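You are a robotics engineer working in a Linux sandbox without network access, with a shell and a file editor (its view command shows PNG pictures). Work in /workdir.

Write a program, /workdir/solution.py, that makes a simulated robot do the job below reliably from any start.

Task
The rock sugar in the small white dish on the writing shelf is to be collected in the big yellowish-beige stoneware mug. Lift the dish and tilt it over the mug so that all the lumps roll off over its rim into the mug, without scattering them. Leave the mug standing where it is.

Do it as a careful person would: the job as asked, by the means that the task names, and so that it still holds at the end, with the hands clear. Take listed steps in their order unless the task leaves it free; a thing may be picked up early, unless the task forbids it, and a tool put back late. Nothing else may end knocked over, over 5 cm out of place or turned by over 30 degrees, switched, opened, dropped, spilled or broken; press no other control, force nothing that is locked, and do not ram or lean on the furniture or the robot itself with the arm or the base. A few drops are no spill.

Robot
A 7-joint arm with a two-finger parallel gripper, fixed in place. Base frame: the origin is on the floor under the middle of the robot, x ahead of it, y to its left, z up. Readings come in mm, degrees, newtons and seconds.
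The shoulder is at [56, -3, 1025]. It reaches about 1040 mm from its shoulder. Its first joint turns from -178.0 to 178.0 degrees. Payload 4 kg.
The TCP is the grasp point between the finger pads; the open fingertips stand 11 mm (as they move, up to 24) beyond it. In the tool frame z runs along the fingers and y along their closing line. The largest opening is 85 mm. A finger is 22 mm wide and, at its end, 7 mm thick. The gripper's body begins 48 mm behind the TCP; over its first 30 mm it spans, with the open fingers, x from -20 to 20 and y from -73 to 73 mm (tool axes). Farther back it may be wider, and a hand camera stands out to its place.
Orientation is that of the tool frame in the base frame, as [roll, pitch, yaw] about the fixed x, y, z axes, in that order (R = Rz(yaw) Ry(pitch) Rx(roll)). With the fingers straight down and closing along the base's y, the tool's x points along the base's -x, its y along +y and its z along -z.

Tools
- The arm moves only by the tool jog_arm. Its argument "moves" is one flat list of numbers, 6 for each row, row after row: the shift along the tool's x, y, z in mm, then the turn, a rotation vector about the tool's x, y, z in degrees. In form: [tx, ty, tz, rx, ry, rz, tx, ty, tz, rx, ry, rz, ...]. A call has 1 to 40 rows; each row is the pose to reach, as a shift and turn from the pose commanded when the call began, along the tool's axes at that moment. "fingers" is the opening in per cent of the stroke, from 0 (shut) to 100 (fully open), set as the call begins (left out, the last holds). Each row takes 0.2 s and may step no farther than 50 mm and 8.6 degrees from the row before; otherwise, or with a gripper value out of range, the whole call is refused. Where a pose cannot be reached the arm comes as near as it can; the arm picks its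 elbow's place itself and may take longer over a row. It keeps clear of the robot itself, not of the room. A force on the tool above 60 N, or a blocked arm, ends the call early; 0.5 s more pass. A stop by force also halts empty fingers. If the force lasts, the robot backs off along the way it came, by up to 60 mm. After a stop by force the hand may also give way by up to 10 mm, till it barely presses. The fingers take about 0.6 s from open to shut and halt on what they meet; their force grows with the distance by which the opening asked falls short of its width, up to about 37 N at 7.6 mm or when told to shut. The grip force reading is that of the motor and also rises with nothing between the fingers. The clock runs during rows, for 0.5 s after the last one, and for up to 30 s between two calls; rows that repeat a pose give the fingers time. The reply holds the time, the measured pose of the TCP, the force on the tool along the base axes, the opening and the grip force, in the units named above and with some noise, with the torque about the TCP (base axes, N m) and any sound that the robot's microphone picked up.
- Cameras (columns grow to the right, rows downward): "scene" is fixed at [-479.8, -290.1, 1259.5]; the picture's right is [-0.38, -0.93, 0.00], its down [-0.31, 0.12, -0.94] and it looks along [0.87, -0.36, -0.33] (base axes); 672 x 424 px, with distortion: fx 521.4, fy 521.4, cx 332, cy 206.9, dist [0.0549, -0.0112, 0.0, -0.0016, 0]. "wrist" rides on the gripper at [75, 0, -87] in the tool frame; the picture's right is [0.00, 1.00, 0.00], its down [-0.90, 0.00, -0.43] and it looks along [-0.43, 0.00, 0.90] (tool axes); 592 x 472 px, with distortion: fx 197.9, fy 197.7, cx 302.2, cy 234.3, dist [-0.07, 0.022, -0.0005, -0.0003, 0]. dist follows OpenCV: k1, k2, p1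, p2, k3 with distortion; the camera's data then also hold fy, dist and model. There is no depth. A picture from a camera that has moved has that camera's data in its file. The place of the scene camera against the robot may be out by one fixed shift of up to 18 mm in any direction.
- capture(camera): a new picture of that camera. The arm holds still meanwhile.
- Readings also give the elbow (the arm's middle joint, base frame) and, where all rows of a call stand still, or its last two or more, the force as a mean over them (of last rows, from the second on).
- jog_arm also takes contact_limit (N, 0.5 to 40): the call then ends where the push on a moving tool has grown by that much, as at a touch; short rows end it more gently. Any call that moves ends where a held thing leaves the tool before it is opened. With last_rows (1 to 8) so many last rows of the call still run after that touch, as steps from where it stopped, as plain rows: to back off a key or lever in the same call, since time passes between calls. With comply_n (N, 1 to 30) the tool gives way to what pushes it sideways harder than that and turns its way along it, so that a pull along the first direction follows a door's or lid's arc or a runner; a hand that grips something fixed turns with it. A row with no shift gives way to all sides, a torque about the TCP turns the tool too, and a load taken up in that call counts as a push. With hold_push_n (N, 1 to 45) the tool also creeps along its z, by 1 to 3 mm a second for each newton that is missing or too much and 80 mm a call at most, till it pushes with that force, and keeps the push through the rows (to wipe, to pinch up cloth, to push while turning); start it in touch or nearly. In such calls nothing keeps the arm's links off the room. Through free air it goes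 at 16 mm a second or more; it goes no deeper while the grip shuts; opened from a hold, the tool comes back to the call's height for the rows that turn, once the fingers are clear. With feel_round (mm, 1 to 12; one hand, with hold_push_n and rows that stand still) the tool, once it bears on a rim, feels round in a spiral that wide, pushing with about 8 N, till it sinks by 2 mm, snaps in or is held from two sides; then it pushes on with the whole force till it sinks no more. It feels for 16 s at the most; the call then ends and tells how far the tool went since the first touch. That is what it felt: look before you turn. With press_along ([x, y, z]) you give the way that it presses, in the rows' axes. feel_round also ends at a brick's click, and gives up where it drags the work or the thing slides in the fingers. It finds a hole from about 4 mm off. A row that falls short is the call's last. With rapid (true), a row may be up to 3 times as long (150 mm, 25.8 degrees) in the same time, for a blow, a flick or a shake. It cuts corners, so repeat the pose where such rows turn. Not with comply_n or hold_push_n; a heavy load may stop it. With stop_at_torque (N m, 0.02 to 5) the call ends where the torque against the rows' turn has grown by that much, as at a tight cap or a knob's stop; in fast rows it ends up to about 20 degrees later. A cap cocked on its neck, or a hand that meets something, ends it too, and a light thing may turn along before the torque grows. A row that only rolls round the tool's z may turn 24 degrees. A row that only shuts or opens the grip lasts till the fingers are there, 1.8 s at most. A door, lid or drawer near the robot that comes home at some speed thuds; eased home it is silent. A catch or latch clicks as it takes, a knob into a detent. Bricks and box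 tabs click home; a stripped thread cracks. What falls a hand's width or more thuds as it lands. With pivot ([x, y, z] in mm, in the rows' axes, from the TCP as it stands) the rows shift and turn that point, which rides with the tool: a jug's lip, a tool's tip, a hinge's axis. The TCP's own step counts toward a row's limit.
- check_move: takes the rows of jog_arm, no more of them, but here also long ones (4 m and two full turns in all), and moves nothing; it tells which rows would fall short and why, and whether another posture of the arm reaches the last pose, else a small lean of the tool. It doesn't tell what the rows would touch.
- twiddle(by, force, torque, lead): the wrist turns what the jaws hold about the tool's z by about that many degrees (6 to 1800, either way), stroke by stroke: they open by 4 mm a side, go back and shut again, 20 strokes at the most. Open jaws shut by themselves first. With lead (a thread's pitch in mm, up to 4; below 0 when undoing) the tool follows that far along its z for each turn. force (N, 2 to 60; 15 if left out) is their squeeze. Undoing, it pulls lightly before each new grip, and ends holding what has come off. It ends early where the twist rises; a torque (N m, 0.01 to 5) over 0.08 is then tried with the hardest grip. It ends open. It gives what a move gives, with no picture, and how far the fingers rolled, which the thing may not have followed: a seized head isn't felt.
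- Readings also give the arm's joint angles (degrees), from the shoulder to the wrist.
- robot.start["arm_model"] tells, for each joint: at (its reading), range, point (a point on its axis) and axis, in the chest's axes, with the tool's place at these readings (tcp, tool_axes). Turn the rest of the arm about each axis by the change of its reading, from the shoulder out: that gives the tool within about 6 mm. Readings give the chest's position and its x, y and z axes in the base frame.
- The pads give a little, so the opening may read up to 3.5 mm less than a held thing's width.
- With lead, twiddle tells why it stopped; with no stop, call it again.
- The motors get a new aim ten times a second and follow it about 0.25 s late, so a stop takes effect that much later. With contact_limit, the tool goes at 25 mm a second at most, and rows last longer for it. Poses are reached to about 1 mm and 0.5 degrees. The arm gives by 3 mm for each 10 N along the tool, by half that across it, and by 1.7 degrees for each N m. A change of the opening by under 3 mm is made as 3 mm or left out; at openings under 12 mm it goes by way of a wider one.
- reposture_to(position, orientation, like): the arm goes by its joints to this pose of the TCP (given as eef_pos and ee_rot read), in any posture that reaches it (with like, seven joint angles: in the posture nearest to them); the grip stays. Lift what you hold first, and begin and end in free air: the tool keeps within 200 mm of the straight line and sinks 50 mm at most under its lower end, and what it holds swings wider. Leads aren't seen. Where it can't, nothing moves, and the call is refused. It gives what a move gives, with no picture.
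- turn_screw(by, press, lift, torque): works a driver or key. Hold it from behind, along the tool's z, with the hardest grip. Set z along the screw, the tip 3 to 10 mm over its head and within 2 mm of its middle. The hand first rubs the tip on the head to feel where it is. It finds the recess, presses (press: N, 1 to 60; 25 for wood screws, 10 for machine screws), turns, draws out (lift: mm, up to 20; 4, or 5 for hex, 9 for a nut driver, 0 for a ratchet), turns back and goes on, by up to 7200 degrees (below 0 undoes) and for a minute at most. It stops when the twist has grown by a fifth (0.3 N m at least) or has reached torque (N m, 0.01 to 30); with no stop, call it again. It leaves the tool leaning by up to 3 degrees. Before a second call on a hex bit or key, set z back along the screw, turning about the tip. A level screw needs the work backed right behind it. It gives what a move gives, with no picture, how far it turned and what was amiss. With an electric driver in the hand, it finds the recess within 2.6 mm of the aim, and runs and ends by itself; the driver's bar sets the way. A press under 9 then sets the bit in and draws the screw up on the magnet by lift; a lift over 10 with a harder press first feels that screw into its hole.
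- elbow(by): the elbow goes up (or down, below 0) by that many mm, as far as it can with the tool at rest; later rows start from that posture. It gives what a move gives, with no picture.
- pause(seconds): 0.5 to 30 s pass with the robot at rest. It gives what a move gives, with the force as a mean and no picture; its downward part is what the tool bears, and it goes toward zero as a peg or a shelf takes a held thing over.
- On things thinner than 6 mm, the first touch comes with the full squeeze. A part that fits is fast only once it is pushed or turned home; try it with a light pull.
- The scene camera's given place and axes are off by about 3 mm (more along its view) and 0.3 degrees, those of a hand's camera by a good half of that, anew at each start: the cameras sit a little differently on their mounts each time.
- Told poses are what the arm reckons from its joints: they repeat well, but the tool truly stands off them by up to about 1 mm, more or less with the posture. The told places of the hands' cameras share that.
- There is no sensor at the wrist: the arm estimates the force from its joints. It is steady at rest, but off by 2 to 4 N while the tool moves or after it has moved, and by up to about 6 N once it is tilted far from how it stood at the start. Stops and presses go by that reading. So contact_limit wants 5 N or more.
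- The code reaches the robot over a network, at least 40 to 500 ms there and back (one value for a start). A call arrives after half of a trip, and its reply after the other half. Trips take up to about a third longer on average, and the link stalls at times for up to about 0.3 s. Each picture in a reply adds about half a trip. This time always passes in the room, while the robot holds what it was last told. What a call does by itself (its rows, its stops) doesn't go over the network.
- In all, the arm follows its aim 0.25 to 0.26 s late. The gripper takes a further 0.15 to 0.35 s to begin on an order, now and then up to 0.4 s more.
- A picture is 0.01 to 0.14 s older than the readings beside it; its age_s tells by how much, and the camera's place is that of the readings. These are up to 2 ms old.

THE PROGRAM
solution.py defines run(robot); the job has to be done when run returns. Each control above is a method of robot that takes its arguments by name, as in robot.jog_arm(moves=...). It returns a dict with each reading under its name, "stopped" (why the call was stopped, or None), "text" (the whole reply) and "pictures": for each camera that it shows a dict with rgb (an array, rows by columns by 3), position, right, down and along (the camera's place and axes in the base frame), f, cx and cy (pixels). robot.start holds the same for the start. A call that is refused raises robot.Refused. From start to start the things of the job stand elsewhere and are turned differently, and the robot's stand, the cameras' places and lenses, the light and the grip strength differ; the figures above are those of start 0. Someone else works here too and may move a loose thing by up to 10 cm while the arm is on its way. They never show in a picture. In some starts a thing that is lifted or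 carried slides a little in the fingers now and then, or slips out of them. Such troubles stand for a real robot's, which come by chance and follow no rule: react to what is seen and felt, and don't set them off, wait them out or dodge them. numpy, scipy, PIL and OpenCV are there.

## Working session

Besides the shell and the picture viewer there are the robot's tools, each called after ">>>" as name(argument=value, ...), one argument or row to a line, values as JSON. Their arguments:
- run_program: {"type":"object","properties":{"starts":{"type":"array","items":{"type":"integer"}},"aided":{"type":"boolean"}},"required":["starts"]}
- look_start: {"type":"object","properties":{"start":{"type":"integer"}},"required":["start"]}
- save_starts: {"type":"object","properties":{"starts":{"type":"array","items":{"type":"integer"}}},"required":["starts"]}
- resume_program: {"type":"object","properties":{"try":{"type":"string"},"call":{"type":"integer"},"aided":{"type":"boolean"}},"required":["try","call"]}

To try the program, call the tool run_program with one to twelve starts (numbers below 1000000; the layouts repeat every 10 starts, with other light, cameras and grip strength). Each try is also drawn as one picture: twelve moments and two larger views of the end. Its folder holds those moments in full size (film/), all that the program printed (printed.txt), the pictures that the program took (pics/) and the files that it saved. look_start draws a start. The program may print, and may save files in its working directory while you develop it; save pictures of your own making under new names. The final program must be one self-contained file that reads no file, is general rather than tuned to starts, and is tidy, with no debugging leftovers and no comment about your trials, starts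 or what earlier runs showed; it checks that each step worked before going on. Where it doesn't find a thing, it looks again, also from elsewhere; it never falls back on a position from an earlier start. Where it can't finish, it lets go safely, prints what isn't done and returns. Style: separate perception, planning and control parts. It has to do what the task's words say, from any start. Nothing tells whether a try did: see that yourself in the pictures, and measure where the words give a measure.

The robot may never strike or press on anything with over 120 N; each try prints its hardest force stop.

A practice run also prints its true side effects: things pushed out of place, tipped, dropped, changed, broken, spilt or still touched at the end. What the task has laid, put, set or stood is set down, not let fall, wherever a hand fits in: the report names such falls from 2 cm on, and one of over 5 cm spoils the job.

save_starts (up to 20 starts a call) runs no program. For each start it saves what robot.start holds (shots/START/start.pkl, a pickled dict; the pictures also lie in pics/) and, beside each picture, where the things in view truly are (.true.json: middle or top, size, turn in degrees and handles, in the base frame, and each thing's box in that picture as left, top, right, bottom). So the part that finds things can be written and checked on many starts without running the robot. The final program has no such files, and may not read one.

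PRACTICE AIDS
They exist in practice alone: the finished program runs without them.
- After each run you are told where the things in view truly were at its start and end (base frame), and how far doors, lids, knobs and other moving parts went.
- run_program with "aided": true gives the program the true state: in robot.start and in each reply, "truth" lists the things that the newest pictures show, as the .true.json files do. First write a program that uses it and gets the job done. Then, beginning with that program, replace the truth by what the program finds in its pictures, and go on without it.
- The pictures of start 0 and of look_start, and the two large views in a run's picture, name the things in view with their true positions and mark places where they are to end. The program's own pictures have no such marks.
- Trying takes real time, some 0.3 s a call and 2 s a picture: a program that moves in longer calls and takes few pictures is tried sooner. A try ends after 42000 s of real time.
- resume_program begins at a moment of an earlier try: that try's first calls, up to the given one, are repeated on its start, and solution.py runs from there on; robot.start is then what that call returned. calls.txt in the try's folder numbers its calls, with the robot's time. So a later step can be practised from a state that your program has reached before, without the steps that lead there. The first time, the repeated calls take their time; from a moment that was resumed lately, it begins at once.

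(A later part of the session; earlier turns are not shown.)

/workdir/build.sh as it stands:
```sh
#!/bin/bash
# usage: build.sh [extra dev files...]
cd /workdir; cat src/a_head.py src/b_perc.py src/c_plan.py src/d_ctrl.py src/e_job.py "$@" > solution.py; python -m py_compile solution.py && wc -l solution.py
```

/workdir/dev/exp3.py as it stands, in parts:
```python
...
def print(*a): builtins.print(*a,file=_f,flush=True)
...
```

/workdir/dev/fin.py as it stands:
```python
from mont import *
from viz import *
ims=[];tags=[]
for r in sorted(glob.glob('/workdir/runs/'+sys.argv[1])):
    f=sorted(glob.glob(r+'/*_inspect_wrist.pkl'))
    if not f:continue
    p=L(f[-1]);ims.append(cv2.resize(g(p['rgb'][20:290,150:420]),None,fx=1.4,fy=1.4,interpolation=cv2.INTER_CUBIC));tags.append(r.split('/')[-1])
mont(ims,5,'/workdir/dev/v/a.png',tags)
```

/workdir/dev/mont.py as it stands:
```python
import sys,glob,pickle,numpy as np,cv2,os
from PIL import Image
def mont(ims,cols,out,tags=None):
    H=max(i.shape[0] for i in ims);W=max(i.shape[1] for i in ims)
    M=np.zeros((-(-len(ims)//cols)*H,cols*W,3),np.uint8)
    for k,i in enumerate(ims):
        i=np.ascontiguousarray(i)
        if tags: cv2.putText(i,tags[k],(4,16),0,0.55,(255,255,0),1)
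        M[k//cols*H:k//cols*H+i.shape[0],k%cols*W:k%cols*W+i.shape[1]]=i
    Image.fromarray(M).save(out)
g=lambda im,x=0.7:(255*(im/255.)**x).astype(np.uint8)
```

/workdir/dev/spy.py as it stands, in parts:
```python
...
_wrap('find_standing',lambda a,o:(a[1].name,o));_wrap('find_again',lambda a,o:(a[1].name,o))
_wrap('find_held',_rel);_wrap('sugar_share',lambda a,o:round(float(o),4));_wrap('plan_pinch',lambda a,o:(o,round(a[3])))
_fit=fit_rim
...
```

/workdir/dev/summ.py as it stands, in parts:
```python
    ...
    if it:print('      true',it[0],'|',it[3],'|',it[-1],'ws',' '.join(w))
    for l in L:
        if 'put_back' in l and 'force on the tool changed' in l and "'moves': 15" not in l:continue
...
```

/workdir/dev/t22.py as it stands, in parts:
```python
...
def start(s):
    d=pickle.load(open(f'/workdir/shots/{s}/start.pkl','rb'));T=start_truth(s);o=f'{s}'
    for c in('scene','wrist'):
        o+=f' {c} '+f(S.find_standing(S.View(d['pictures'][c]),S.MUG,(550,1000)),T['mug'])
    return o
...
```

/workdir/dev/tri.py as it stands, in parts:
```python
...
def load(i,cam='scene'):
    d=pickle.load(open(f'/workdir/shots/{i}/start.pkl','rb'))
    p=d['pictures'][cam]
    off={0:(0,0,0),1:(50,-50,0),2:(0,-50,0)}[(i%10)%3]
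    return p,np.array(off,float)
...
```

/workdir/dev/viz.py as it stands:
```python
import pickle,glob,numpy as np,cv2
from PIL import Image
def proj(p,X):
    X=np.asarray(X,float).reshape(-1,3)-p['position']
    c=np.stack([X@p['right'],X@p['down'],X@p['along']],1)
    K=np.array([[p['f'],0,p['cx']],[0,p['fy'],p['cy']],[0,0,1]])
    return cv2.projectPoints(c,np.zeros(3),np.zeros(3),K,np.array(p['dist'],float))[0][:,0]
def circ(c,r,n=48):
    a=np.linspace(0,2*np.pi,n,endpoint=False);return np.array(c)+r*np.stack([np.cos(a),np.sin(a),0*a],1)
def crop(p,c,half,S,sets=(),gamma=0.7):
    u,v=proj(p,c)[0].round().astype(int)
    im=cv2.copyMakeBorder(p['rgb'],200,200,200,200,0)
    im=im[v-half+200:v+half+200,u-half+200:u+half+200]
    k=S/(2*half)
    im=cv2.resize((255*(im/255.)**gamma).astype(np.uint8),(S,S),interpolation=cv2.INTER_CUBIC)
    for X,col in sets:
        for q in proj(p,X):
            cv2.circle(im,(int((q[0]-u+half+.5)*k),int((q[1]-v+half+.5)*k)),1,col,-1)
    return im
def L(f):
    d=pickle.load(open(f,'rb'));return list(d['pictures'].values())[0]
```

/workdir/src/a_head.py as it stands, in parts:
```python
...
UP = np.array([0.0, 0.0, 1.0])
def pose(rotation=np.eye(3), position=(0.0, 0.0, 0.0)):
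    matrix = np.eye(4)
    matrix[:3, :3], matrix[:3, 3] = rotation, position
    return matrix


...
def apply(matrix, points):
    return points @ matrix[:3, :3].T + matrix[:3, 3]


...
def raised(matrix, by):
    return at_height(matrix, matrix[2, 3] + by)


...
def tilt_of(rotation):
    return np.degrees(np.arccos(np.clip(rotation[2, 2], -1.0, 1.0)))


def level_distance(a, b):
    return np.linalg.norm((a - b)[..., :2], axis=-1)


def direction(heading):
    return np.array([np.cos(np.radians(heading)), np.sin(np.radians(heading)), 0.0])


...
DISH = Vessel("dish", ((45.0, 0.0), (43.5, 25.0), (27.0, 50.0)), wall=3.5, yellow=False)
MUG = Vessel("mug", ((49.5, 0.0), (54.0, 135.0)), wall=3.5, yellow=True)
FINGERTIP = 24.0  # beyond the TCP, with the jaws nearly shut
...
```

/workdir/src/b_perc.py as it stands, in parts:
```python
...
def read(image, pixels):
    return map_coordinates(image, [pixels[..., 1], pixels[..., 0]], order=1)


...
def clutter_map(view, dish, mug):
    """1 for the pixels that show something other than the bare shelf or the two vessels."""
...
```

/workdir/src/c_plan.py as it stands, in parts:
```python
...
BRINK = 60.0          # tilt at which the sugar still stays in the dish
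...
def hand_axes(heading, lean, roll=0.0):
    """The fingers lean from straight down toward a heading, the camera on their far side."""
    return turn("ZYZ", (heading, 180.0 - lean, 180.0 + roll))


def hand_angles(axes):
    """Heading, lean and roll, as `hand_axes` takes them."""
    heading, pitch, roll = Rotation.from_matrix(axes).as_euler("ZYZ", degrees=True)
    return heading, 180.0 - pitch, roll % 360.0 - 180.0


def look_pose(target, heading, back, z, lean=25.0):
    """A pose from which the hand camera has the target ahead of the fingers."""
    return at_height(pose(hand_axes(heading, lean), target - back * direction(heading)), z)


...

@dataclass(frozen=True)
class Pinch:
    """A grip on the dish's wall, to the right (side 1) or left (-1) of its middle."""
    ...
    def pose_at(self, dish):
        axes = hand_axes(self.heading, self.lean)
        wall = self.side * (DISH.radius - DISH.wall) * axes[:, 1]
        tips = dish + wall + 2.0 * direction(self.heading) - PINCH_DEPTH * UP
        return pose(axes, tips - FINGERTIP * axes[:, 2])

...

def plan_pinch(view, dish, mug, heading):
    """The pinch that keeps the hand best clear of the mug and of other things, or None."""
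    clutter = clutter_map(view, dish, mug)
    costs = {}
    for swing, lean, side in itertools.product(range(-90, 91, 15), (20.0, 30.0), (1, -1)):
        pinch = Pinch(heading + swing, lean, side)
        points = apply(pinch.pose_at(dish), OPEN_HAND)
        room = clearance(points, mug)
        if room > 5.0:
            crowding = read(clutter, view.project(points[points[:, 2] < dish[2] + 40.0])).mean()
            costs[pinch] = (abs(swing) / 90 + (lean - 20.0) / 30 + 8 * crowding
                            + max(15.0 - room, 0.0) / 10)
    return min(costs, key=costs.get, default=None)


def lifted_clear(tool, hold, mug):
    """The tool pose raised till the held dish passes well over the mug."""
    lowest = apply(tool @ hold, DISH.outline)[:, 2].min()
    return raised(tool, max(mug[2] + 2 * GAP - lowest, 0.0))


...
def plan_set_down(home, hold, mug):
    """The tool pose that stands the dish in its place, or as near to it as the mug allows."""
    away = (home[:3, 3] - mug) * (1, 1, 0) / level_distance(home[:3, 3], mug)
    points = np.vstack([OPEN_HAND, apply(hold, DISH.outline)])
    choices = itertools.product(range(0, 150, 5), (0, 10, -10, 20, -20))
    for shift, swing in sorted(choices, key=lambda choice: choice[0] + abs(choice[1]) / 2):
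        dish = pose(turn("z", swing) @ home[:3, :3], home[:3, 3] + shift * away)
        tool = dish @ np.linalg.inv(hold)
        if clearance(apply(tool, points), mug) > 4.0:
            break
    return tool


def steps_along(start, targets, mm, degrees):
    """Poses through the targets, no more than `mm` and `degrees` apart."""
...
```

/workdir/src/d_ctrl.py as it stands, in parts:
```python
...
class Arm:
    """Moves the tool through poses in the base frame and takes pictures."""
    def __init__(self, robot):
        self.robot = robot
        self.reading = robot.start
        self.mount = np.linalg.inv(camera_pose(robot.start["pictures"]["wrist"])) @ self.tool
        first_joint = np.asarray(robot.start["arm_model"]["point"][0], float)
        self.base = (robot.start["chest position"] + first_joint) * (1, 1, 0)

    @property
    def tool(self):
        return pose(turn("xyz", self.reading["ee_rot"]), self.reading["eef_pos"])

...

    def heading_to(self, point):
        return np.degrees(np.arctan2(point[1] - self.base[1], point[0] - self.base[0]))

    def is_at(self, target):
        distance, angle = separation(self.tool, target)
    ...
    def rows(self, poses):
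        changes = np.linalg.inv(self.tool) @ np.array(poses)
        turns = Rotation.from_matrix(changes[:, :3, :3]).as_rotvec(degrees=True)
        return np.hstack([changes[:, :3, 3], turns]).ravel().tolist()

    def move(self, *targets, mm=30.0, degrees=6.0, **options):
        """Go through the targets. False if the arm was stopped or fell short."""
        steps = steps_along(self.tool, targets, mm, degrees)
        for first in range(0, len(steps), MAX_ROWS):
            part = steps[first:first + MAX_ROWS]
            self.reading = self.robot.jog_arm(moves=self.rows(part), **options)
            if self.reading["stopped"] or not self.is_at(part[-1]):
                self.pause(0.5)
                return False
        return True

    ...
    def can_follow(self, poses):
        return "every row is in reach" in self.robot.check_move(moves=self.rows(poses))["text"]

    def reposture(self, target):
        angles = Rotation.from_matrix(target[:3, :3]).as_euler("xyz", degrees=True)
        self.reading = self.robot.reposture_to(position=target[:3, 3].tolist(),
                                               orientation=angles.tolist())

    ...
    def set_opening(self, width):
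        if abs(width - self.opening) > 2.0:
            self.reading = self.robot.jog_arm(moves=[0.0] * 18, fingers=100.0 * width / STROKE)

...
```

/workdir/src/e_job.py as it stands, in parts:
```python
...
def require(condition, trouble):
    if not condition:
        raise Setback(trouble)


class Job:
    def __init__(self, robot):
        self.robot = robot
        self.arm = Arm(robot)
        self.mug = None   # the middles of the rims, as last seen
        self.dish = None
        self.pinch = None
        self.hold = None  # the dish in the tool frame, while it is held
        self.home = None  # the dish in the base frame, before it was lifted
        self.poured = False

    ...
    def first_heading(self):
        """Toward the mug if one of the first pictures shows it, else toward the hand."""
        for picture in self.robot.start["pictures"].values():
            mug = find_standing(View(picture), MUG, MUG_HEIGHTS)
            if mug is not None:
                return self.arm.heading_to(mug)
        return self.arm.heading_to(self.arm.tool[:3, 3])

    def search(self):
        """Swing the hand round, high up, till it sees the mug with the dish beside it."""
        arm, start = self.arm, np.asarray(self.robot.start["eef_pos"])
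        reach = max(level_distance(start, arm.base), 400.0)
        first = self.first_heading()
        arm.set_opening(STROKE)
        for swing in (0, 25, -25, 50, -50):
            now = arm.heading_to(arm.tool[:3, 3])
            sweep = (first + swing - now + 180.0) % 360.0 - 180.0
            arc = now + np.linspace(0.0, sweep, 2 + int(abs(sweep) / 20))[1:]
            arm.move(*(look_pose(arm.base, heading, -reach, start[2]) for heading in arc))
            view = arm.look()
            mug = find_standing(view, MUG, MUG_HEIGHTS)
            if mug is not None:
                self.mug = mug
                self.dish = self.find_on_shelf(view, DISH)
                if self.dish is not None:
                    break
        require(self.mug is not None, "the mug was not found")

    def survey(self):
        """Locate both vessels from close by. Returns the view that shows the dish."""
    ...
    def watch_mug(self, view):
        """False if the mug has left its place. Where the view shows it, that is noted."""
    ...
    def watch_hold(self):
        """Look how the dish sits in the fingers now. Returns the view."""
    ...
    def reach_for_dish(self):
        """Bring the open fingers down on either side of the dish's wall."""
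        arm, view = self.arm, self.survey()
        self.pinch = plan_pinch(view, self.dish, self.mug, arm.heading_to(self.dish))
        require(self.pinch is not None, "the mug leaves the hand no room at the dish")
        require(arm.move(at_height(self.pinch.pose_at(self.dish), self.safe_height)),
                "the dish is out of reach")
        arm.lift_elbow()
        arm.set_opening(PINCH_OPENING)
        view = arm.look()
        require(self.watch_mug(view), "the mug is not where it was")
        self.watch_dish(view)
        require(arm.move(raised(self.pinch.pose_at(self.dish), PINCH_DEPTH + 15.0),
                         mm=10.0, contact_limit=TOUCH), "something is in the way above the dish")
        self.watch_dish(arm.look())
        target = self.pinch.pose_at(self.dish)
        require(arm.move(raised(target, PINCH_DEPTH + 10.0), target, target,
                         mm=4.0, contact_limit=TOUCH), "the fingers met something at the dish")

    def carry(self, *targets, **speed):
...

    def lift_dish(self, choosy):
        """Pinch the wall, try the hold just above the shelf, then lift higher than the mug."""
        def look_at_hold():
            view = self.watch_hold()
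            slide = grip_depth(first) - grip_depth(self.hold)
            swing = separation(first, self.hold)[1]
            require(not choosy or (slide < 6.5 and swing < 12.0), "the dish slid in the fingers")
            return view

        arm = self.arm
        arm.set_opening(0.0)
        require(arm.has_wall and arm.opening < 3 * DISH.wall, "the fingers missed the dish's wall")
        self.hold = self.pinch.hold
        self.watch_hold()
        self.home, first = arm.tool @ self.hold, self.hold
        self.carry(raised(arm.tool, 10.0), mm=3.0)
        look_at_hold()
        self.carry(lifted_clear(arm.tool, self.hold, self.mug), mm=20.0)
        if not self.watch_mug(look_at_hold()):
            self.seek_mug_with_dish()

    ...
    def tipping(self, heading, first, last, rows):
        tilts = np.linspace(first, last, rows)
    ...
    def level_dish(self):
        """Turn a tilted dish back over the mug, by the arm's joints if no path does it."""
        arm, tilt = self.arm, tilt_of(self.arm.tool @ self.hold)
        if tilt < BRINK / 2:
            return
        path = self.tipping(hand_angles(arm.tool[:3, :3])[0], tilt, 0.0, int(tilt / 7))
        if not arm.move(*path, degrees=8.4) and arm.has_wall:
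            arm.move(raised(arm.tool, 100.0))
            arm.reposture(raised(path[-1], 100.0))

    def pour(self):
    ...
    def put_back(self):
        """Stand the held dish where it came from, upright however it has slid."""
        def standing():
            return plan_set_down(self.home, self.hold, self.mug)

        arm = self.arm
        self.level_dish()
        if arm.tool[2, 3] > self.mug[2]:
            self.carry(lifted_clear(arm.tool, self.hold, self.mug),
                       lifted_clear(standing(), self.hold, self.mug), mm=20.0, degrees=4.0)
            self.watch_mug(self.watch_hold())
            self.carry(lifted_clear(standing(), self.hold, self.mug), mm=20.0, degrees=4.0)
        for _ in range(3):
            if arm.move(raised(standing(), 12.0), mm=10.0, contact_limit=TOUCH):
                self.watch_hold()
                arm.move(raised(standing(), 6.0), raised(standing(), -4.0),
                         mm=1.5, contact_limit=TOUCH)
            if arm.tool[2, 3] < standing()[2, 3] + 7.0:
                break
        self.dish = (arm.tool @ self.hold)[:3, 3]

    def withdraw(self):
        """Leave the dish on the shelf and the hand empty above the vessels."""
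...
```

View /workdir/runs/015_start103/film.png

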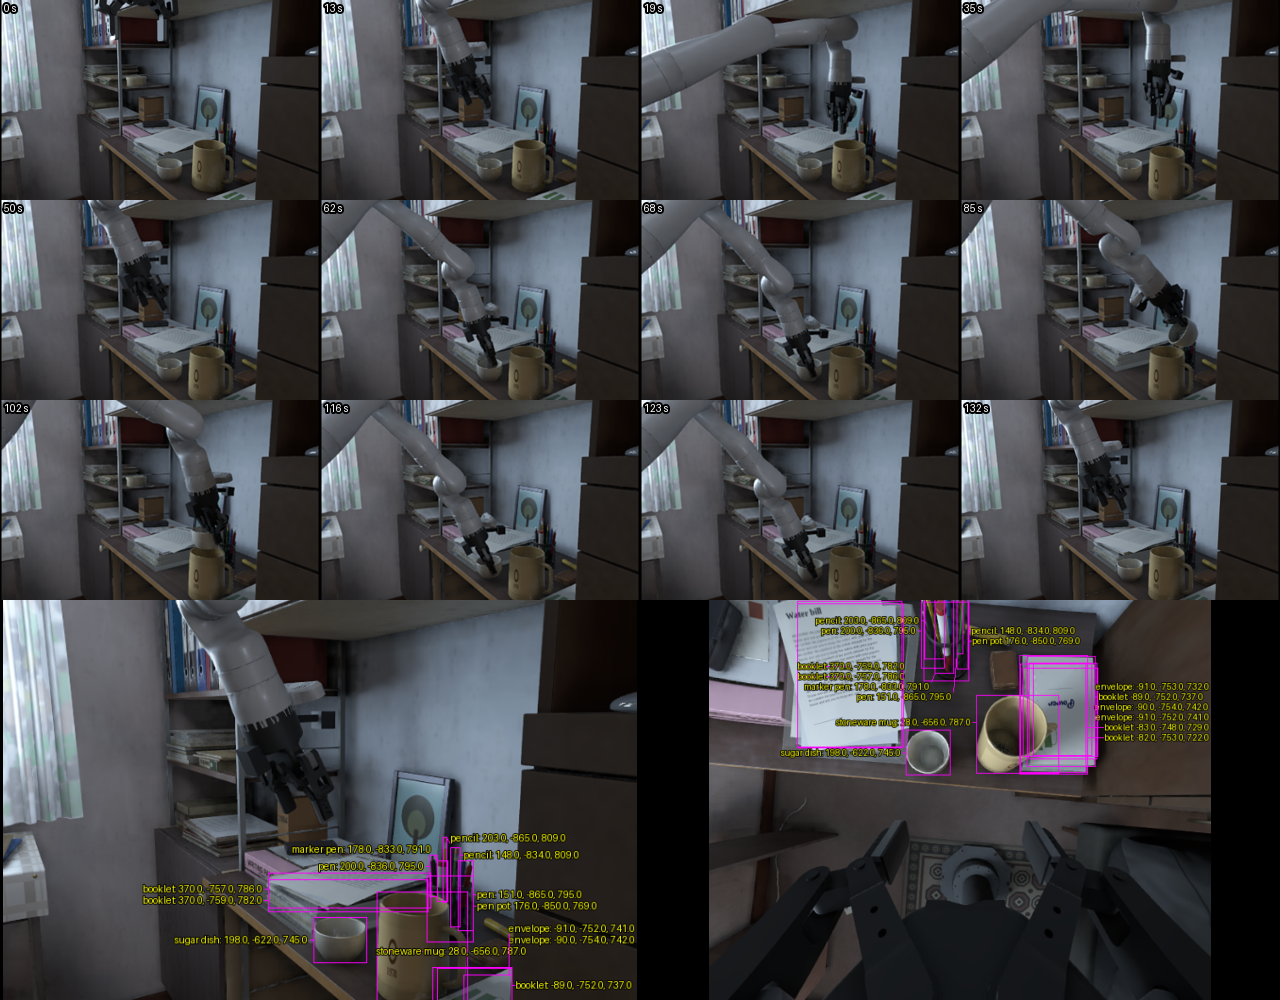

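```bash
cd /workdir; mkdir -p dev/src_v14; cp src/*.py dev/src_v14/
python - <<'E'
def sub(p,a,b):
    s=open(p).read();assert s.count(a)==1,(p,a);open(p,'w').write(s.replace(a,b))
P,C,J='src/c_plan.py','src/d_ctrl.py','src/e_job.py'
sub(P,'''@dataclass(frozen=True)
class Pinch:''','''class Reach:
    """How far from its shoulder the arm can take its wrist, short of a straight elbow."""

    def __init__(self, model, chest):
        shoulder, elbow, wrist = np.asarray(model["point"], float)[[1, 3, 5]]
        self.shoulder = np.append(model["point"][0][:2], shoulder[2]) + chest
        self.length = np.linalg.norm(elbow - shoulder) + np.linalg.norm(wrist - elbow) - 12.0
        self.hand = np.linalg.norm(wrist - model["tcp"])

    def heading_to(self, point):
        return np.degrees(np.arctan2(point[1] - self.shoulder[1], point[0] - self.shoulder[0]))

    def drawn_in(self, tool):
        """The tool pose, shifted level toward the shoulder if it lies out of reach."""
        wrist = apply(tool, -self.hand * UP)
        most = np.sqrt(max(self.length ** 2 - (wrist[2] - self.shoulder[2]) ** 2, 0.0))
        excess = max(level_distance(wrist, self.shoulder) - most, 0.0)
        return pose(position=-excess * direction(self.heading_to(wrist))) @ tool

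    def covers(self, tool):
        return np.allclose(self.drawn_in(tool), tool)


@dataclass(frozen=True)
class Pinch:''')
sub(P,'''def plan_pinch(view, dish, mug, heading):
    """The pinch that keeps the hand best clear of the mug and of other things, or None."""
    clutter = clutter_map(view, dish, mug)
''','''def plan_pinch(view, dish, mug, reach):
    """The pinch that keeps the hand best clear of the mug and of other things, or None."""
    clutter, heading = clutter_map(view, dish, mug), reach.heading_to(dish)
''')
sub(P,"        if room > 5.0:\n","        if room > 5.0 and reach.covers(raised(pinch.pose_at(dish), DISH.height)):\n")
sub(C,'''        first_joint = np.asarray(robot.start["arm_model"]["point"][0], float)
        self.base = (robot.start["chest position"] + first_joint) * (1, 1, 0)
''','''        self.reach = Reach(robot.start["arm_model"], robot.start["chest position"])
''')
sub(C,'''    def heading_to(self, point):
        return np.degrees(np.arctan2(point[1] - self.base[1], point[0] - self.base[0]))

''','')
sub(C,'''        """Go through the targets. False if the arm was stopped or fell short."""
        steps = steps_along(self.tool, targets, mm, degrees)
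''','''        """Go through the targets, drawn into reach. False if the arm did not get there."""
        steps = steps_along(self.tool, map(self.reach.drawn_in, targets), mm, degrees)
''')
sub(C,'''        return "every row is in reach" in self.robot.check_move(moves=self.rows(poses))["text"]
''','''        rows = self.rows([self.reach.drawn_in(target) for target in poses])
        return "every row is in reach" in self.robot.check_move(moves=rows)["text"]
''')
s=open(J).read()
s=s.replace("self.arm.heading_to","self.reach.heading_to").replace("arm.heading_to","self.reach.heading_to")
open(J,'w').write(s)
sub(J,"        self.arm = Arm(robot)\n","        self.arm = Arm(robot)\n        self.reach = self.arm.reach\n")
sub(J,'''        arm, start = self.arm, np.asarray(self.robot.start["eef_pos"])
        reach = max(level_distance(start, arm.base), 400.0)
''','''        arm, start = self.arm, np.asarray(self.robot.start["eef_pos"])
        pivot = self.reach.shoulder
        radius = max(level_distance(start, pivot), 400.0)
''')
sub(J,"look_pose(arm.base, heading, -reach, start[2])","look_pose(pivot, heading, -radius, start[2])")
sub(J,"plan_pinch(view, self.dish, self.mug, self.reach.heading_to(self.dish))","plan_pinch(view, self.dish, self.mug, self.reach)")
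sub(J,'"the mug leaves the hand no room at the dish"','"there is no room for the hand at the dish"')
sub(J,'''        """Turn a tilted dish back over the mug, by the arm's joints if no path does it."""
        arm, tilt = self.arm, tilt_of(self.arm.tool @ self.hold)
        if tilt < BRINK / 2:
            return
        path = self.tipping(hand_angles(arm.tool[:3, :3])[0], tilt, 0.0, int(tilt / 7))
        if not arm.move(*path, degrees=8.4) and arm.has_wall:
            arm.move(raised(arm.tool, 100.0))
            arm.reposture(raised(path[-1], 100.0))
''','''        """Turn a tilted dish back over the mug, else by the arm's joints in the open air."""
        arm, tilt = self.arm, tilt_of(self.arm.tool @ self.hold)
        if tilt < BRINK / 2:
            return
        path = self.tipping(hand_angles(arm.tool[:3, :3])[0], tilt, 0.0, int(tilt / 7))
        if not arm.move(*path, degrees=8.4) and arm.has_wall:
            aside = pose(position=70.0 * UP - 180.0 * direction(self.reach.heading_to(self.mug)))
            arm.move(raised(arm.tool, 20.0), aside @ arm.tool)
            arm.reposture(aside @ path[-1])
''')
sub(J,'''        arm = self.arm
        self.level_dish()
        if arm.tool[2, 3] > self.mug[2]:
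            self.carry(lifted_clear(arm.tool, self.hold, self.mug),
                       lifted_clear(standing(), self.hold, self.mug), mm=20.0, degrees=4.0)
            self.watch_mug(self.watch_hold())
            self.carry(lifted_clear(standing(), self.hold, self.mug), mm=20.0, degrees=4.0)
''','''        def pass_over(*poses):
            arm.move(*(lifted_clear(tool, self.hold, self.mug) for tool in poses),
                     mm=20.0, degrees=4.0)

        arm = self.arm
        self.level_dish()
        if arm.tool[2, 3] > self.mug[2]:
            pass_over(arm.tool, standing())
            self.watch_mug(self.watch_hold())
            pass_over(standing())
''')
sub(J,'''                break
        self.dish = (arm.tool @ self.hold)[:3, 3]
''','''                break
        require(arm.tool[2, 3] < standing()[2, 3] + DISH.height / 2,
                "the dish could not be set down")
        self.dish = (arm.tool @ self.hold)[:3, 3]
''')
E
sed -i "s/(o,round(a\[3\]))/(o,round(a[3].heading_to(a[1])))/" dev/spy.py
cat > dev/moved.py <<'E'

# ---- practice hook: the arm first really moves the dish or the mug, then the job is run
_run0=run
def _move_dish(robot,d):
    job=Job(robot);job.search();job.reach_for_dish();job.lift_dish(False)
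    job.home=pose(position=(*d,0))@job.home
    job.withdraw();return job
def _move_mug(robot,d):
    job=Job(robot);job.search();job.survey();arm=job.arm
    h=job.reach.heading_to(job.mug);axes=hand_axes(h,35.0)
    tips=job.mug+(MUG.radius-1.0)*axes[:,1]*(1 if axes[0,1]>0 else -1)-30*UP+5*direction(h)
    T=pose(axes,tips-FINGERTIP*axes[:,2])
    arm.move(raised(T,60));arm.set_opening(34);arm.move(T,mm=8,contact_limit=7);arm.set_opening(0)
    S=pose(position=(*d,0))@T
    arm.move(raised(T,1.5),raised(S,1.5),S,mm=4);arm.set_opening(34);arm.move(raised(S,60),mm=10)
    return job
CASES=[(_move_dish,(-5,-95)),(_move_dish,(-8,-75)),(_move_dish,(-42,8)),(_move_mug,(-15,-60)),(_move_mug,(-10,70)),(_move_mug,(-15,-70)),(_move_mug,(45,-20)),(_move_mug,(15,55))]
XS=[15.9,110.9,283.6,-108.7,-114.8,343.0,168.4,250.2]
def run(robot):
    x=robot.start['eef_pos'][0]
    c=min(range(len(XS)),key=lambda i:abs(XS[i]-x))
    f,d=CASES[c];print('case',c,f.__name__,d)
    job=f(robot,d)
    job.arm.move(look_pose(job.mug,job.reach.heading_to(job.mug),220,job.mug[2]+120))
    last=job.arm.reading;init=Arm.__init__
    def again(self,r):init(self,r);self.reading=last
    Arm.__init__=again
    _run0(robot)
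E
sed -i "s/    for l in L:\$/    for l in L:\n        l=re.sub(r'(hardest press of base.*?N|stops so far: \\\\d+(, the hardest at \\\\d+ N)?)','',l)/" dev/summ.py; tail -4 dev/summ.py
./build.sh dev/moved.py dev/spy.py; python - <<'E'
import pickle,numpy as np,importlib.util
src=''.join(open(f'/workdir/src/{n}.py').read() for n in('a_head','b_perc','c_plan','d_ctrl','e_job'))
exec(src)
d=pickle.load(open('/workdir/shots/100/start.pkl','rb'))
r=Reach(d['arm_model'],d['chest position']);print(r.shoulder,r.length,r.hand)
T=pose(hand_axes(-150,20),(247,-705,931.6));print(r.drawn_in(T)[:3,3],r.covers(T),r.covers(raised(T,-120)))
E
```

```text
    for l in L:
        l=re.sub(r'(hardest press of base.*?N|stops so far: \d+(, the hardest at \d+ N)?)','',l)
        if 'put_back' in l and 'force on the tool changed' in l and "'moves': 15" not in l:continue
        if (l.startswith('check') and 'every row' not in l) or (re.match(r' *\d+\.\d ',l) and 'lift_elbow' not in l and not re.search(r'\] *(mean force: \[.*\])? *$',l)):print('     ',l[:330])
1000 solution.py
[6.0200e+01 1.0000e-01 1.0248e+03] 723.0792694184393 309.5004038769578
[ 241.66257493 -692.49998982  931.6       ] False True
```

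>>> run_program(
  starts=[100,101,102,103,105,107,112,115],
  aided=true,
)

```text
start 100: the program crashed; ended at 48 s after 26 calls; force stops 0; side effects: sugar dish is still touched; picture: runs/016_start100/film.png
truly, at the start (base frame, mm): sugar dish middle [200.0, -620.0, 745.0], turned -90.0 degrees; stoneware mug middle [74.0, -704.0, 787.0], turned -165.0 degrees
truly, at the end (base frame, mm): sugar dish middle [246.0, -718.0, 815.0], turned -105.0 degrees; stoneware mug middle [74.0, -704.0, 787.0], turned -165.0 degrees; pen middle [200.0, -836.0, 795.0], turned -152.0 degrees; marker pen middle [177.0, -833.0, 791.0], turned 17.0 degrees; pencil middle [148.0, -834.0, 809.0], turned -29.0 degrees; pencil middle [203.0, -865.0, 809.0], turned 150.0 degrees; pen pot middle [175.0, -850.0, 769.0], turned -90.0 degrees; booklet middle [370.0, -757.0, 786.0], turned -173.0 degrees; pen middle [151.0, -865.0, 795.0], turned 29.0 degrees; booklet middle [370.0, -759.0, 782.0], turned -173.0 degrees; letter middle [379.0, -770.0, 789.0], its own corners [[434.0, -597.0, 789.0], [234.0, -661.0, 789.0], [325.0, -943.0, 786.0], [524.0, -880.0, 785.0]], 100% lying open; booklet middle [384.0, -760.0, 763.0], turned -179.0 degrees; booklet middle [389.0, -764.0, 774.0], turned -180.0 degrees; magazine middle [386.0, -761.0, 754.0], turned 178.0 degrees; booklet middle [383.0, -762.0, 745.0], turned -179.0 degrees; magazine middle [388.0, -757.0, 736.0], turned -179.0 degrees
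case 0 _move_dish (-5, -95)
Traceback (most recent call last):
  File "solution.py", line 1000, in run
    _run(Spy(robot))
    ~~~~^^^^^^^^^^^^
  File "solution.py", line 951, in run
    job=f(robot,d)
  File "solution.py", line 935, in _move_dish
    job.withdraw();return job
    ~~~~~~~~~~~~^^
  File "solution.py", line 882, in withdraw
    self.put_back()
    ~~~~~~~~~~~~~^^
  File "solution.py", line 874, in put_back
    require(arm.tool[2, 3] < standing()[2, 3] + DISH.height / 2,
    ~~~~~~~^^^^^^^^^^^^^^^^^^^^^^^^^^^^^^^^^^^^^^^^^^^^^^^^^^^^^
  File "solution.py", line 644, in require
    raise Setback(trouble)
<run_path>.Setback: the dish could not be set down

start 101: the program ran to its end; ended at 156 s after 71 calls; force stops 0; side effects: none; picture: runs/016_start101/film.png
truly, at the start (base frame, mm): sugar dish middle [250.0, -670.0, 745.0], turned -90.0 degrees; stoneware mug middle [124.0, -754.0, 787.0], turned -165.0 degrees
truly, at the end (base frame, mm): sugar dish middle [265.0, -732.0, 745.0], turned -89.0 degrees; stoneware mug middle [124.0, -754.0, 787.0], turned -165.0 degrees; pencil middle [198.0, -884.0, 809.0], turned -29.0 degrees; pen middle [250.0, -886.0, 795.0], turned -152.0 degrees; marker pen middle [227.0, -883.0, 791.0], turned 17.0 degrees; letter middle [435.0, -757.0, 789.0], its own corners [[403.0, -578.0, 794.0], [306.0, -720.0, 733.0], [463.0, -937.0, 789.0], [611.0, -789.0, 776.0]], 100% lying open; pen middle [201.0, -915.0, 795.0], turned 29.0 degrees; pencil middle [253.0, -915.0, 809.0], turned 150.0 degrees; pen middle [224.0, -928.0, 795.0], turned 91.0 degrees; pen pot middle [225.0, -900.0, 769.0], turned -90.0 degrees; booklet middle [425.0, -807.0, 786.0], turned -175.0 degrees;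 envelope middle [-29.0, -805.0, 742.0], turned 7.0 degrees; envelope middle [-30.0, -803.0, 741.0], turned 1.0 degrees; booklet middle [426.0, -809.0, 782.0], turned -175.0 degrees; booklet middle [-27.0, -804.0, 737.0], turned 1.0 degrees; booklet middle [-21.0, -800.0, 729.0], turned -3.0 degrees
case 1 _move_dish (-8, -75)
Done: the sugar is in the mug and the dish is back in its place.

start 102: the program ran to its end; ended at 135 s after 66 calls; force stops 0; side effects: none; picture: runs/016_start102/film.png
truly, at the start (base frame, mm): sugar dish middle [200.0, -670.0, 745.0], turned -90.0 degrees; stoneware mug middle [74.0, -754.0, 787.0], turned -165.0 degrees
truly, at the end (base frame, mm): sugar dish middle [162.0, -664.0, 745.0], turned -94.0 degrees; stoneware mug middle [74.0, -754.0, 787.0], turned -165.0 degrees; pencil middle [148.0, -884.0, 809.0], turned -29.0 degrees; marker pen middle [177.0, -883.0, 791.0], turned 17.0 degrees; pen middle [200.0, -886.0, 795.0], turned -152.0 degrees; pen middle [151.0, -915.0, 795.0], turned 29.0 degrees; envelope middle [-79.0, -805.0, 742.0], turned 7.0 degrees; envelope middle [-80.0, -803.0, 741.0], turned 1.0 degrees; booklet middle [-77.0, -804.0, 737.0], turned 1.0 degrees; booklet middle [-71.0, -800.0, 729.0], turned -3.0 degrees; pencil middle [203.0, -915.0, 809.0], turned 150.0 degrees; envelope middle [-79.0, -804.0, 732.0], turned 7.0 degrees; booklet middle [-70.0, -805.0, 722.0], turned 0.0 degrees; booklet middle [369.0, -807.0, 786.0], turned -173.0 degrees; pen pot middle [175.0, -900.0, 769.0], turned -90.0 degrees; booklet middle [370.0, -809.0, 782.0], turned -173.0 degrees
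case 2 _move_dish (-42, 8)
Done: the sugar is in the mug and the dish is back in its place.

start 103: the program ran to its end; ended at 123 s after 52 calls; force stops 0; side effects: stoneware mug was pushed out of place; picture: runs/016_start103/film.png
truly, at the start (base frame, mm): sugar dish middle [200.0, -620.0, 745.0], turned -90.0 degrees; stoneware mug middle [74.0, -704.0, 787.0], turned -165.0 degrees; crumpled wrapper middle [-418.0, -591.0, 1151.0], turned -180.0 degrees
truly, at the end (base frame, mm): sugar dish middle [200.0, -620.0, 745.0], turned -87.0 degrees; stoneware mug middle [63.0, -756.0, 787.0], turned -170.0 degrees; pencil middle [148.0, -834.0, 809.0], turned -29.0 degrees; pen middle [200.0, -836.0, 795.0], turned -152.0 degrees; marker pen middle [178.0, -833.0, 791.0], turned 17.0 degrees; pen middle [151.0, -865.0, 795.0], turned 29.0 degrees; pencil middle [203.0, -865.0, 809.0], turned 150.0 degrees; booklet middle [370.0, -757.0, 786.0], turned -173.0 degrees; pen pot middle [176.0, -850.0, 769.0], turned -90.0 degrees; pen middle [174.0, -878.0, 795.0], turned 91.0 degrees; booklet middle [370.0, -759.0, 782.0], turned -173.0 degrees; envelope middle [-79.0, -755.0, 742.0], turned 7.0 degrees; envelope middle [-80.0, -753.0, 741.0], turned 1.0 degrees; booklet middle [-76.0, -754.0, 737.0], turned 1.0 degrees; booklet middle [-71.0, -750.0, 729.0], turned -3.0 degrees; envelope middle [-79.0, -754.0, 732.0], turned 7.0 degrees
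case 3 _move_mug (-15, -60)
Done: the sugar is in the mug and the dish is back in its place.

start 105: the program ran to its end; ended at 118 s after 52 calls; force stops 0; side effects: stoneware mug was pushed out of place; picture: runs/016_start105/film.png
truly, at the start (base frame, mm): sugar dish middle [200.0, -670.0, 745.0], turned -90.0 degrees; stoneware mug middle [74.0, -754.0, 787.0], turned -165.0 degrees; crumpled wrapper middle [-418.0, -641.0, 1151.0], turned 180.0 degrees
truly, at the end (base frame, mm): sugar dish middle [202.0, -671.0, 745.0], turned -87.0 degrees; stoneware mug middle [67.0, -681.0, 787.0], turned -170.0 degrees; pencil middle [148.0, -884.0, 809.0], turned -29.0 degrees; pen middle [200.0, -886.0, 795.0], turned -152.0 degrees; marker pen middle [177.0, -883.0, 791.0], turned 17.0 degrees; booklet middle [369.0, -807.0, 786.0], turned -173.0 degrees; booklet middle [370.0, -809.0, 782.0], turned -173.0 degrees; envelope middle [-80.0, -803.0, 741.0], turned 1.0 degrees; envelope middle [-79.0, -805.0, 742.0], turned 7.0 degrees; pen middle [151.0, -915.0, 795.0], turned 29.0 degrees; pencil middle [203.0, -915.0, 809.0], turned 150.0 degrees; booklet middle [-71.0, -800.0, 729.0], turned -3.0 degrees; booklet middle [-77.0, -804.0, 737.0], turned 1.0 degrees; envelope middle [-79.0, -804.0, 732.0], turned 7.0 degrees; booklet middle [-70.0, -805.0, 722.0], turned 0.0 degrees; letter middle [380.0, -820.0, 789.0], its own corners [[434.0, -646.0, 789.0], [234.0, -711.0, 789.0], [326.0, -994.0, 786.0], [525.0, -929.0, 785.0]], 100% lying open
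case 4 _move_mug (-10, 70)
Done: the sugar is in the mug and the dish is back in its place.

start 107: the program ran to its end; ended at 117 s after 52 calls; force stops 0; side effects: stoneware mug was pushed out of place; picture: runs/016_start107/film.png
truly, at the start (base frame, mm): sugar dish middle [250.0, -670.0, 745.0], turned -90.0 degrees; stoneware mug middle [124.0, -754.0, 787.0], turned -165.0 degrees
truly, at the end (base frame, mm): sugar dish middle [250.0, -672.0, 745.0], turned -90.0 degrees; stoneware mug middle [109.0, -819.0, 787.0], turned -171.0 degrees; pencil middle [198.0, -884.0, 809.0], turned -29.0 degrees; pen middle [250.0, -886.0, 795.0], turned -152.0 degrees; marker pen middle [228.0, -883.0, 791.0], turned 17.0 degrees; pen middle [201.0, -915.0, 795.0], turned 29.0 degrees; pencil middle [253.0, -915.0, 809.0], turned 150.0 degrees; pen middle [224.0, -928.0, 795.0], turned 91.0 degrees; envelope middle [-29.0, -805.0, 742.0], turned 7.0 degrees; envelope middle [-30.0, -803.0, 741.0], turned 1.0 degrees; pen pot middle [226.0, -900.0, 769.0], turned -90.0 degrees; booklet middle [-26.0, -804.0, 737.0], turned 1.0 degrees; booklet middle [-21.0, -800.0, 729.0], turned -3.0 degrees; booklet middle [420.0, -807.0, 786.0], turned -173.0 degrees; envelope middle [-29.0, -804.0, 732.0], turned 7.0 degrees; booklet middle [-20.0, -805.0, 722.0], turned 0.0 degrees
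case 5 _move_mug (-15, -70)
Done: the sugar is in the mug and the dish is back in its place.

start 112: the program ran to its end; ended at 119 s after 52 calls; force stops 0; side effects: none; picture: runs/016_start112/film.png
truly, at the start (base frame, mm): sugar dish middle [200.0, -670.0, 745.0], turned -90.0 degrees; stoneware mug middle [74.0, -754.0, 787.0], turned -165.0 degrees
truly, at the end (base frame, mm): sugar dish middle [200.0, -670.0, 745.0], turned -88.0 degrees; stoneware mug middle [120.0, -765.0, 787.0], turned -174.0 degrees; pencil middle [148.0, -884.0, 809.0], turned -29.0 degrees; pen middle [200.0, -886.0, 795.0], turned -152.0 degrees; marker pen middle [177.0, -883.0, 791.0], turned 17.0 degrees; booklet middle [369.0, -807.0, 786.0], turned -173.0 degrees; pencil middle [203.0, -915.0, 809.0], turned 150.0 degrees; booklet middle [370.0, -809.0, 782.0], turned -173.0 degrees; pen middle [151.0, -915.0, 795.0], turned 29.0 degrees; letter middle [380.0, -820.0, 789.0], its own corners [[434.0, -646.0, 789.0], [234.0, -711.0, 789.0], [326.0, -994.0, 786.0], [525.0, -929.0, 785.0]], 100% lying open; pen pot middle [175.0, -900.0, 769.0], turned -90.0 degrees; pen middle [174.0, -928.0, 795.0], turned 91.0 degrees; booklet middle [388.0, -814.0, 774.0], turned -180.0 degrees; booklet middle [384.0, -810.0, 763.0], turned -179.0 degrees; envelope middle [-79.0, -805.0, 742.0], turned 7.0 degrees; envelope middle [-80.0, -803.0, 741.0], turned 1.0 degrees
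case 6 _move_mug (45, -20)
Done: the sugar is in the mug and the dish is back in its place.

start 115: the program ran to its end; ended at 120 s after 52 calls; force stops 0; side effects: stoneware mug was pushed out of place; picture: runs/016_start115/film.png
truly, at the start (base frame, mm): sugar dish middle [200.0, -670.0, 745.0], turned -90.0 degrees; stoneware mug middle [74.0, -754.0, 787.0], turned -165.0 degrees
truly, at the end (base frame, mm): sugar dish middle [207.0, -668.0, 745.0], turned -88.0 degrees; stoneware mug middle [87.0, -696.0, 787.0], turned -169.0 degrees; pencil middle [148.0, -884.0, 809.0], turned -29.0 degrees; pen middle [200.0, -886.0, 795.0], turned -152.0 degrees; marker pen middle [177.0, -883.0, 791.0], turned 17.0 degrees; booklet middle [370.0, -807.0, 786.0], turned -173.0 degrees; booklet middle [371.0, -809.0, 782.0], turned -173.0 degrees; pencil middle [203.0, -915.0, 809.0], turned 150.0 degrees; pen middle [151.0, -915.0, 795.0], turned 29.0 degrees; envelope middle [-79.0, -805.0, 742.0], turned 7.0 degrees; envelope middle [-80.0, -803.0, 741.0], turned 1.0 degrees; letter middle [380.0, -820.0, 789.0], its own corners [[435.0, -646.0, 789.0], [235.0, -711.0, 789.0], [326.0, -993.0, 786.0], [525.0, -929.0, 785.0]], 100% lying open; booklet middle [-71.0, -800.0, 729.0], turned -3.0 degrees; booklet middle [-77.0, -804.0, 737.0], turned 1.0 degrees; pen pot middle [175.0, -900.0, 769.0], turned -90.0 degrees; envelope middle [-79.0, -804.0, 732.0], turned 7.0 degrees
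case 7 _move_mug (15, 55)
Done: the sugar is in the mug and the dish is back in its place.
```

```bash
cd /workdir; python dev/summ.py '016_*' | grep -v '^      true' | cut -c1-330; cd dev; python fin.py '016_*'
```

```text
016_start100 pinch ['-15,20.0,1'] dz ['774.7', '770.4'] held 2/2 0/0 0/-1 -2/-1 w ['6.3'] 6.1 sh [] sup 0.87/1.00T 1.00/0.83T 0.99/0.75T 0.82/1.00T 0.99/1.00T J [] None: 0
        42.0 _move_dish/withdraw/put_back {'moves': 15, 'contact_limit': 7.0} [ 209.  -700.7  835.7] w 6.1 F [ 1.1  1.  -0.4] [-70  57  10  56   2  53 -40] stopped in row 11: the force on the tool changed by as much as was asked; the commanded pose now lies on the row's line, as far along as the tool got stopped in row 11: the f
016_start101 pinch ['-15,20.0,1', '-45,30.0,1'] dz ['773.6', '771.6', '772.8', '769.9'] held -0/-2 -1/-1 -1/-1 1/2 -0/-2 2/-0 -0/-2 -1/1 -0/-1 -2/2 -0/0 -0/-1 w ['6.3'] 5.9 sh ['0.0016', '0.567'] sup 0.87/1.00T 1.00/0.84T 0.99/0.76T 0.85/1.00T 0.83/1.00T 0.82/1.00T 0.87/0.81T 0.91/0.73T 0.88/1.00T 0.72/0.72T 0.85/1.00T J ['-48  
016_start102 pinch ['-15,20.0,1', '-0,20.0,-1'] dz ['770.7', '768.9', '770.2', '768.6'] held 4/-0 2/-1 1/-1 1/-1 3/-5 0/-1 -2/0 -3/2 -1/4 -3/2 -2/2 -2/0 w ['6.7'] 6.1 sh ['0.0', '0.5331'] sup 0.78/1.00T 1.00/0.84T 0.98/0.75T 0.72/1.00T 0.78/1.00T 0.79/1.00T 1.00/0.83T 1.00/0.75T 0.84/0.83T 0.92/0.60T 0.92/0.80T J ['-123   83  -4
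016_start103 pinch ['-0,20.0,1'] dz ['769.8', '767.3'] held -2/0 -2/-0 -2/-0 -1/2 -2/-0 -2/-1 -2/-0 w ['8.3'] 6.4 sh ['0.0007', '0.5082'] sup 0.92/1.00T 1.00/0.83T 0.96/0.75T 0.90/1.00T 0.87/0.58T 0.87/1.00T J ['-59  77  37 104 -24 -88 108'] None: 2
016_start105 pinch ['30,20.0,-1'] dz ['775.5', '773.1'] held 2/-0 -2/1 1/-2 -1/-4 -1/-0 1/-2 -1/0 w ['8.4'] 5.9 sh ['0.0', '0.596'] sup 1.00/0.42T 1.00/0.82T 1.00/0.73T 0.97/0.29T 0.88/0.56T 1.00/0.28T J ['-125   87  -43  113   38  -98  -93'] None: 6
016_start107 pinch ['-0,20.0,1'] dz ['772.3', '770.5'] held 2/0 0/-0 0/-1 -0/0 0/0 1/-1 0/-0 w ['8.4'] 6.0 sh ['0.0042', '0.5948'] sup 0.86/1.00T 1.00/0.83T 0.96/0.74T 0.88/1.00T 0.90/0.57T 0.82/1.00T J ['-79  72   5  89  -6 -86 137'] None: 0
016_start112 pinch ['-30,20.0,1'] dz ['772.4', '771.1'] held -2/-0 -2/-0 0/3 -1/0 -1/0 0/3 -1/-1 w ['8.4'] 6.1 sh ['0.0023', '0.6113'] sup 0.88/1.00T 1.00/0.83T 0.93/0.76T 0.87/1.00T 0.87/0.58T 0.82/1.00T J ['-63  73  25 101 -18 -91 119'] None: 2
016_start115 pinch ['15,20.0,-1'] dz ['767.5', '766.4'] held 2/-1 2/-2 0/-5 0/-7 1/-11 1/-10 -0/-12 w ['8.5'] 4.8 sh ['0.01', '0.569'] sup 0.93/0.79T 1.00/0.83T 1.00/0.75T 0.94/0.53T 0.88/0.54T 0.90/0.52T J ['-121   86  -42  109   37  -98  -94'] None: 0
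```

View /workdir/dev/v/a.png

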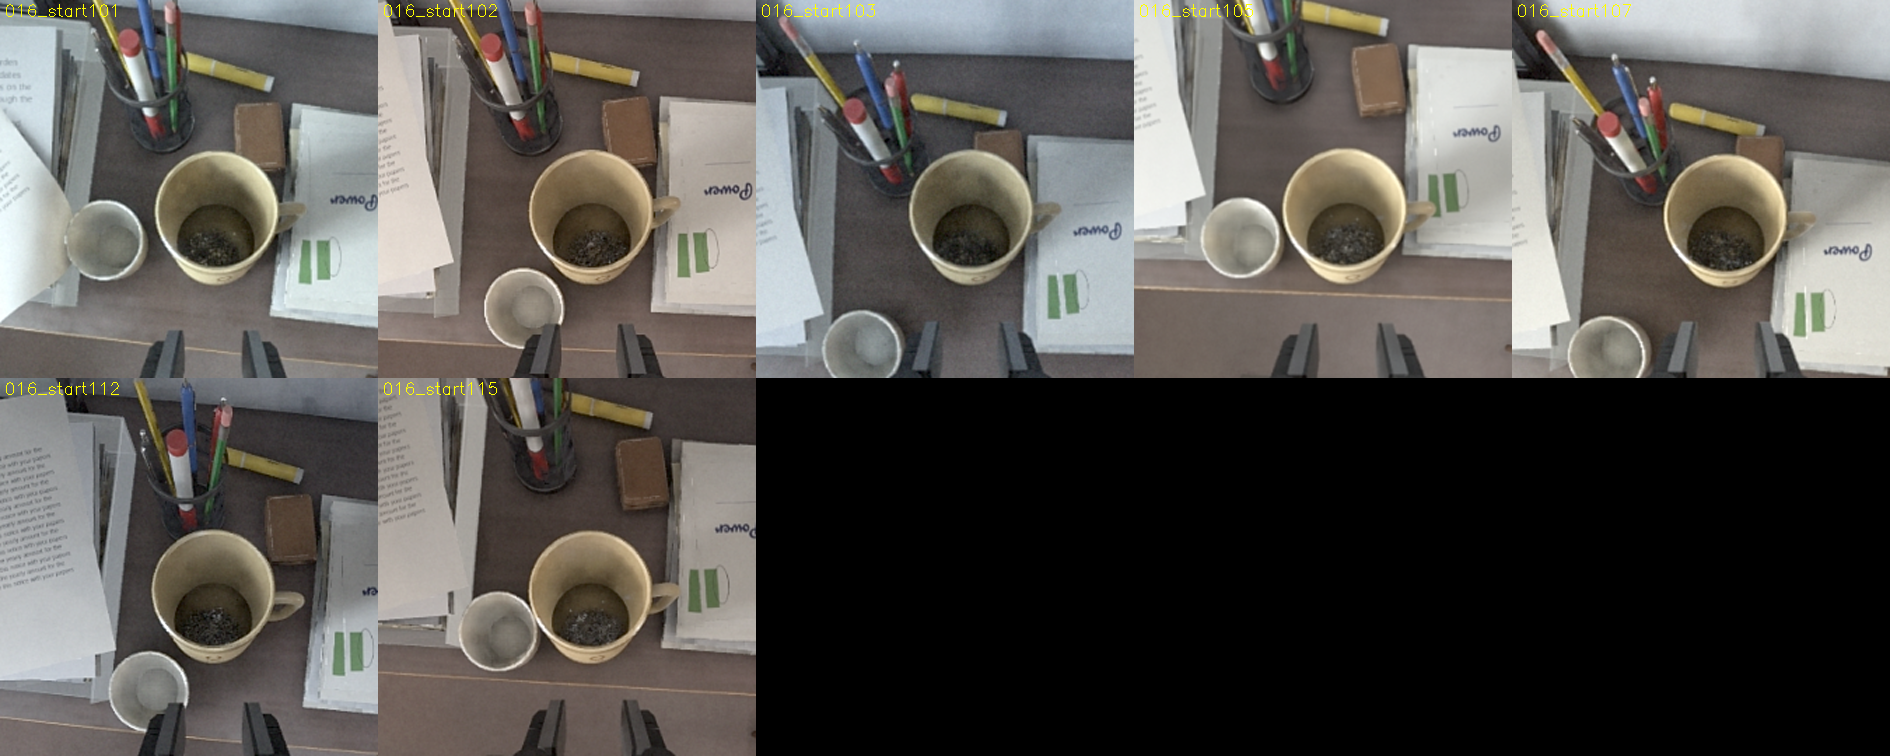

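```bash
cd /workdir
python - <<'E'
def sub(p,a,b):
    s=open(p).read();assert s.count(a)==1,(p,a);open(p,'w').write(s.replace(a,b))
sub('src/c_plan.py',"itertools.product(range(0, 150, 5), (0, 10, -10, 20, -20))","itertools.product(range(0, 150, 5), range(-50, 51, 10))")
sub('src/c_plan.py',"choice[0] + abs(choice[1]) / 2","choice[0] + abs(choice[1]) / 3")
E
cat > dev/force.py <<'E'

# ---- practice hook: the way back is made to fail part way
_move=Arm.move;_st={'n':0}
def _m(self,*t,**k):
    if k.get('degrees')==8.4 and _st['n']==0:
        _st['n']=1
        cut={0:1,1:6,2:10}[_st['case']]
        _move(self,*t[:cut],**k);return False
    return _move(self,*t,**k)
Arm.move=_m
_run0=run
def run(robot):
    x=robot.start['eef_pos'][0];XS=[15.9,110.9,283.6]
    _st['case']=min(range(3),key=lambda i:abs(XS[i]-x));_run0(robot)
E
./build.sh dev/force.py dev/spy.py
```

```text
986 solution.py
```

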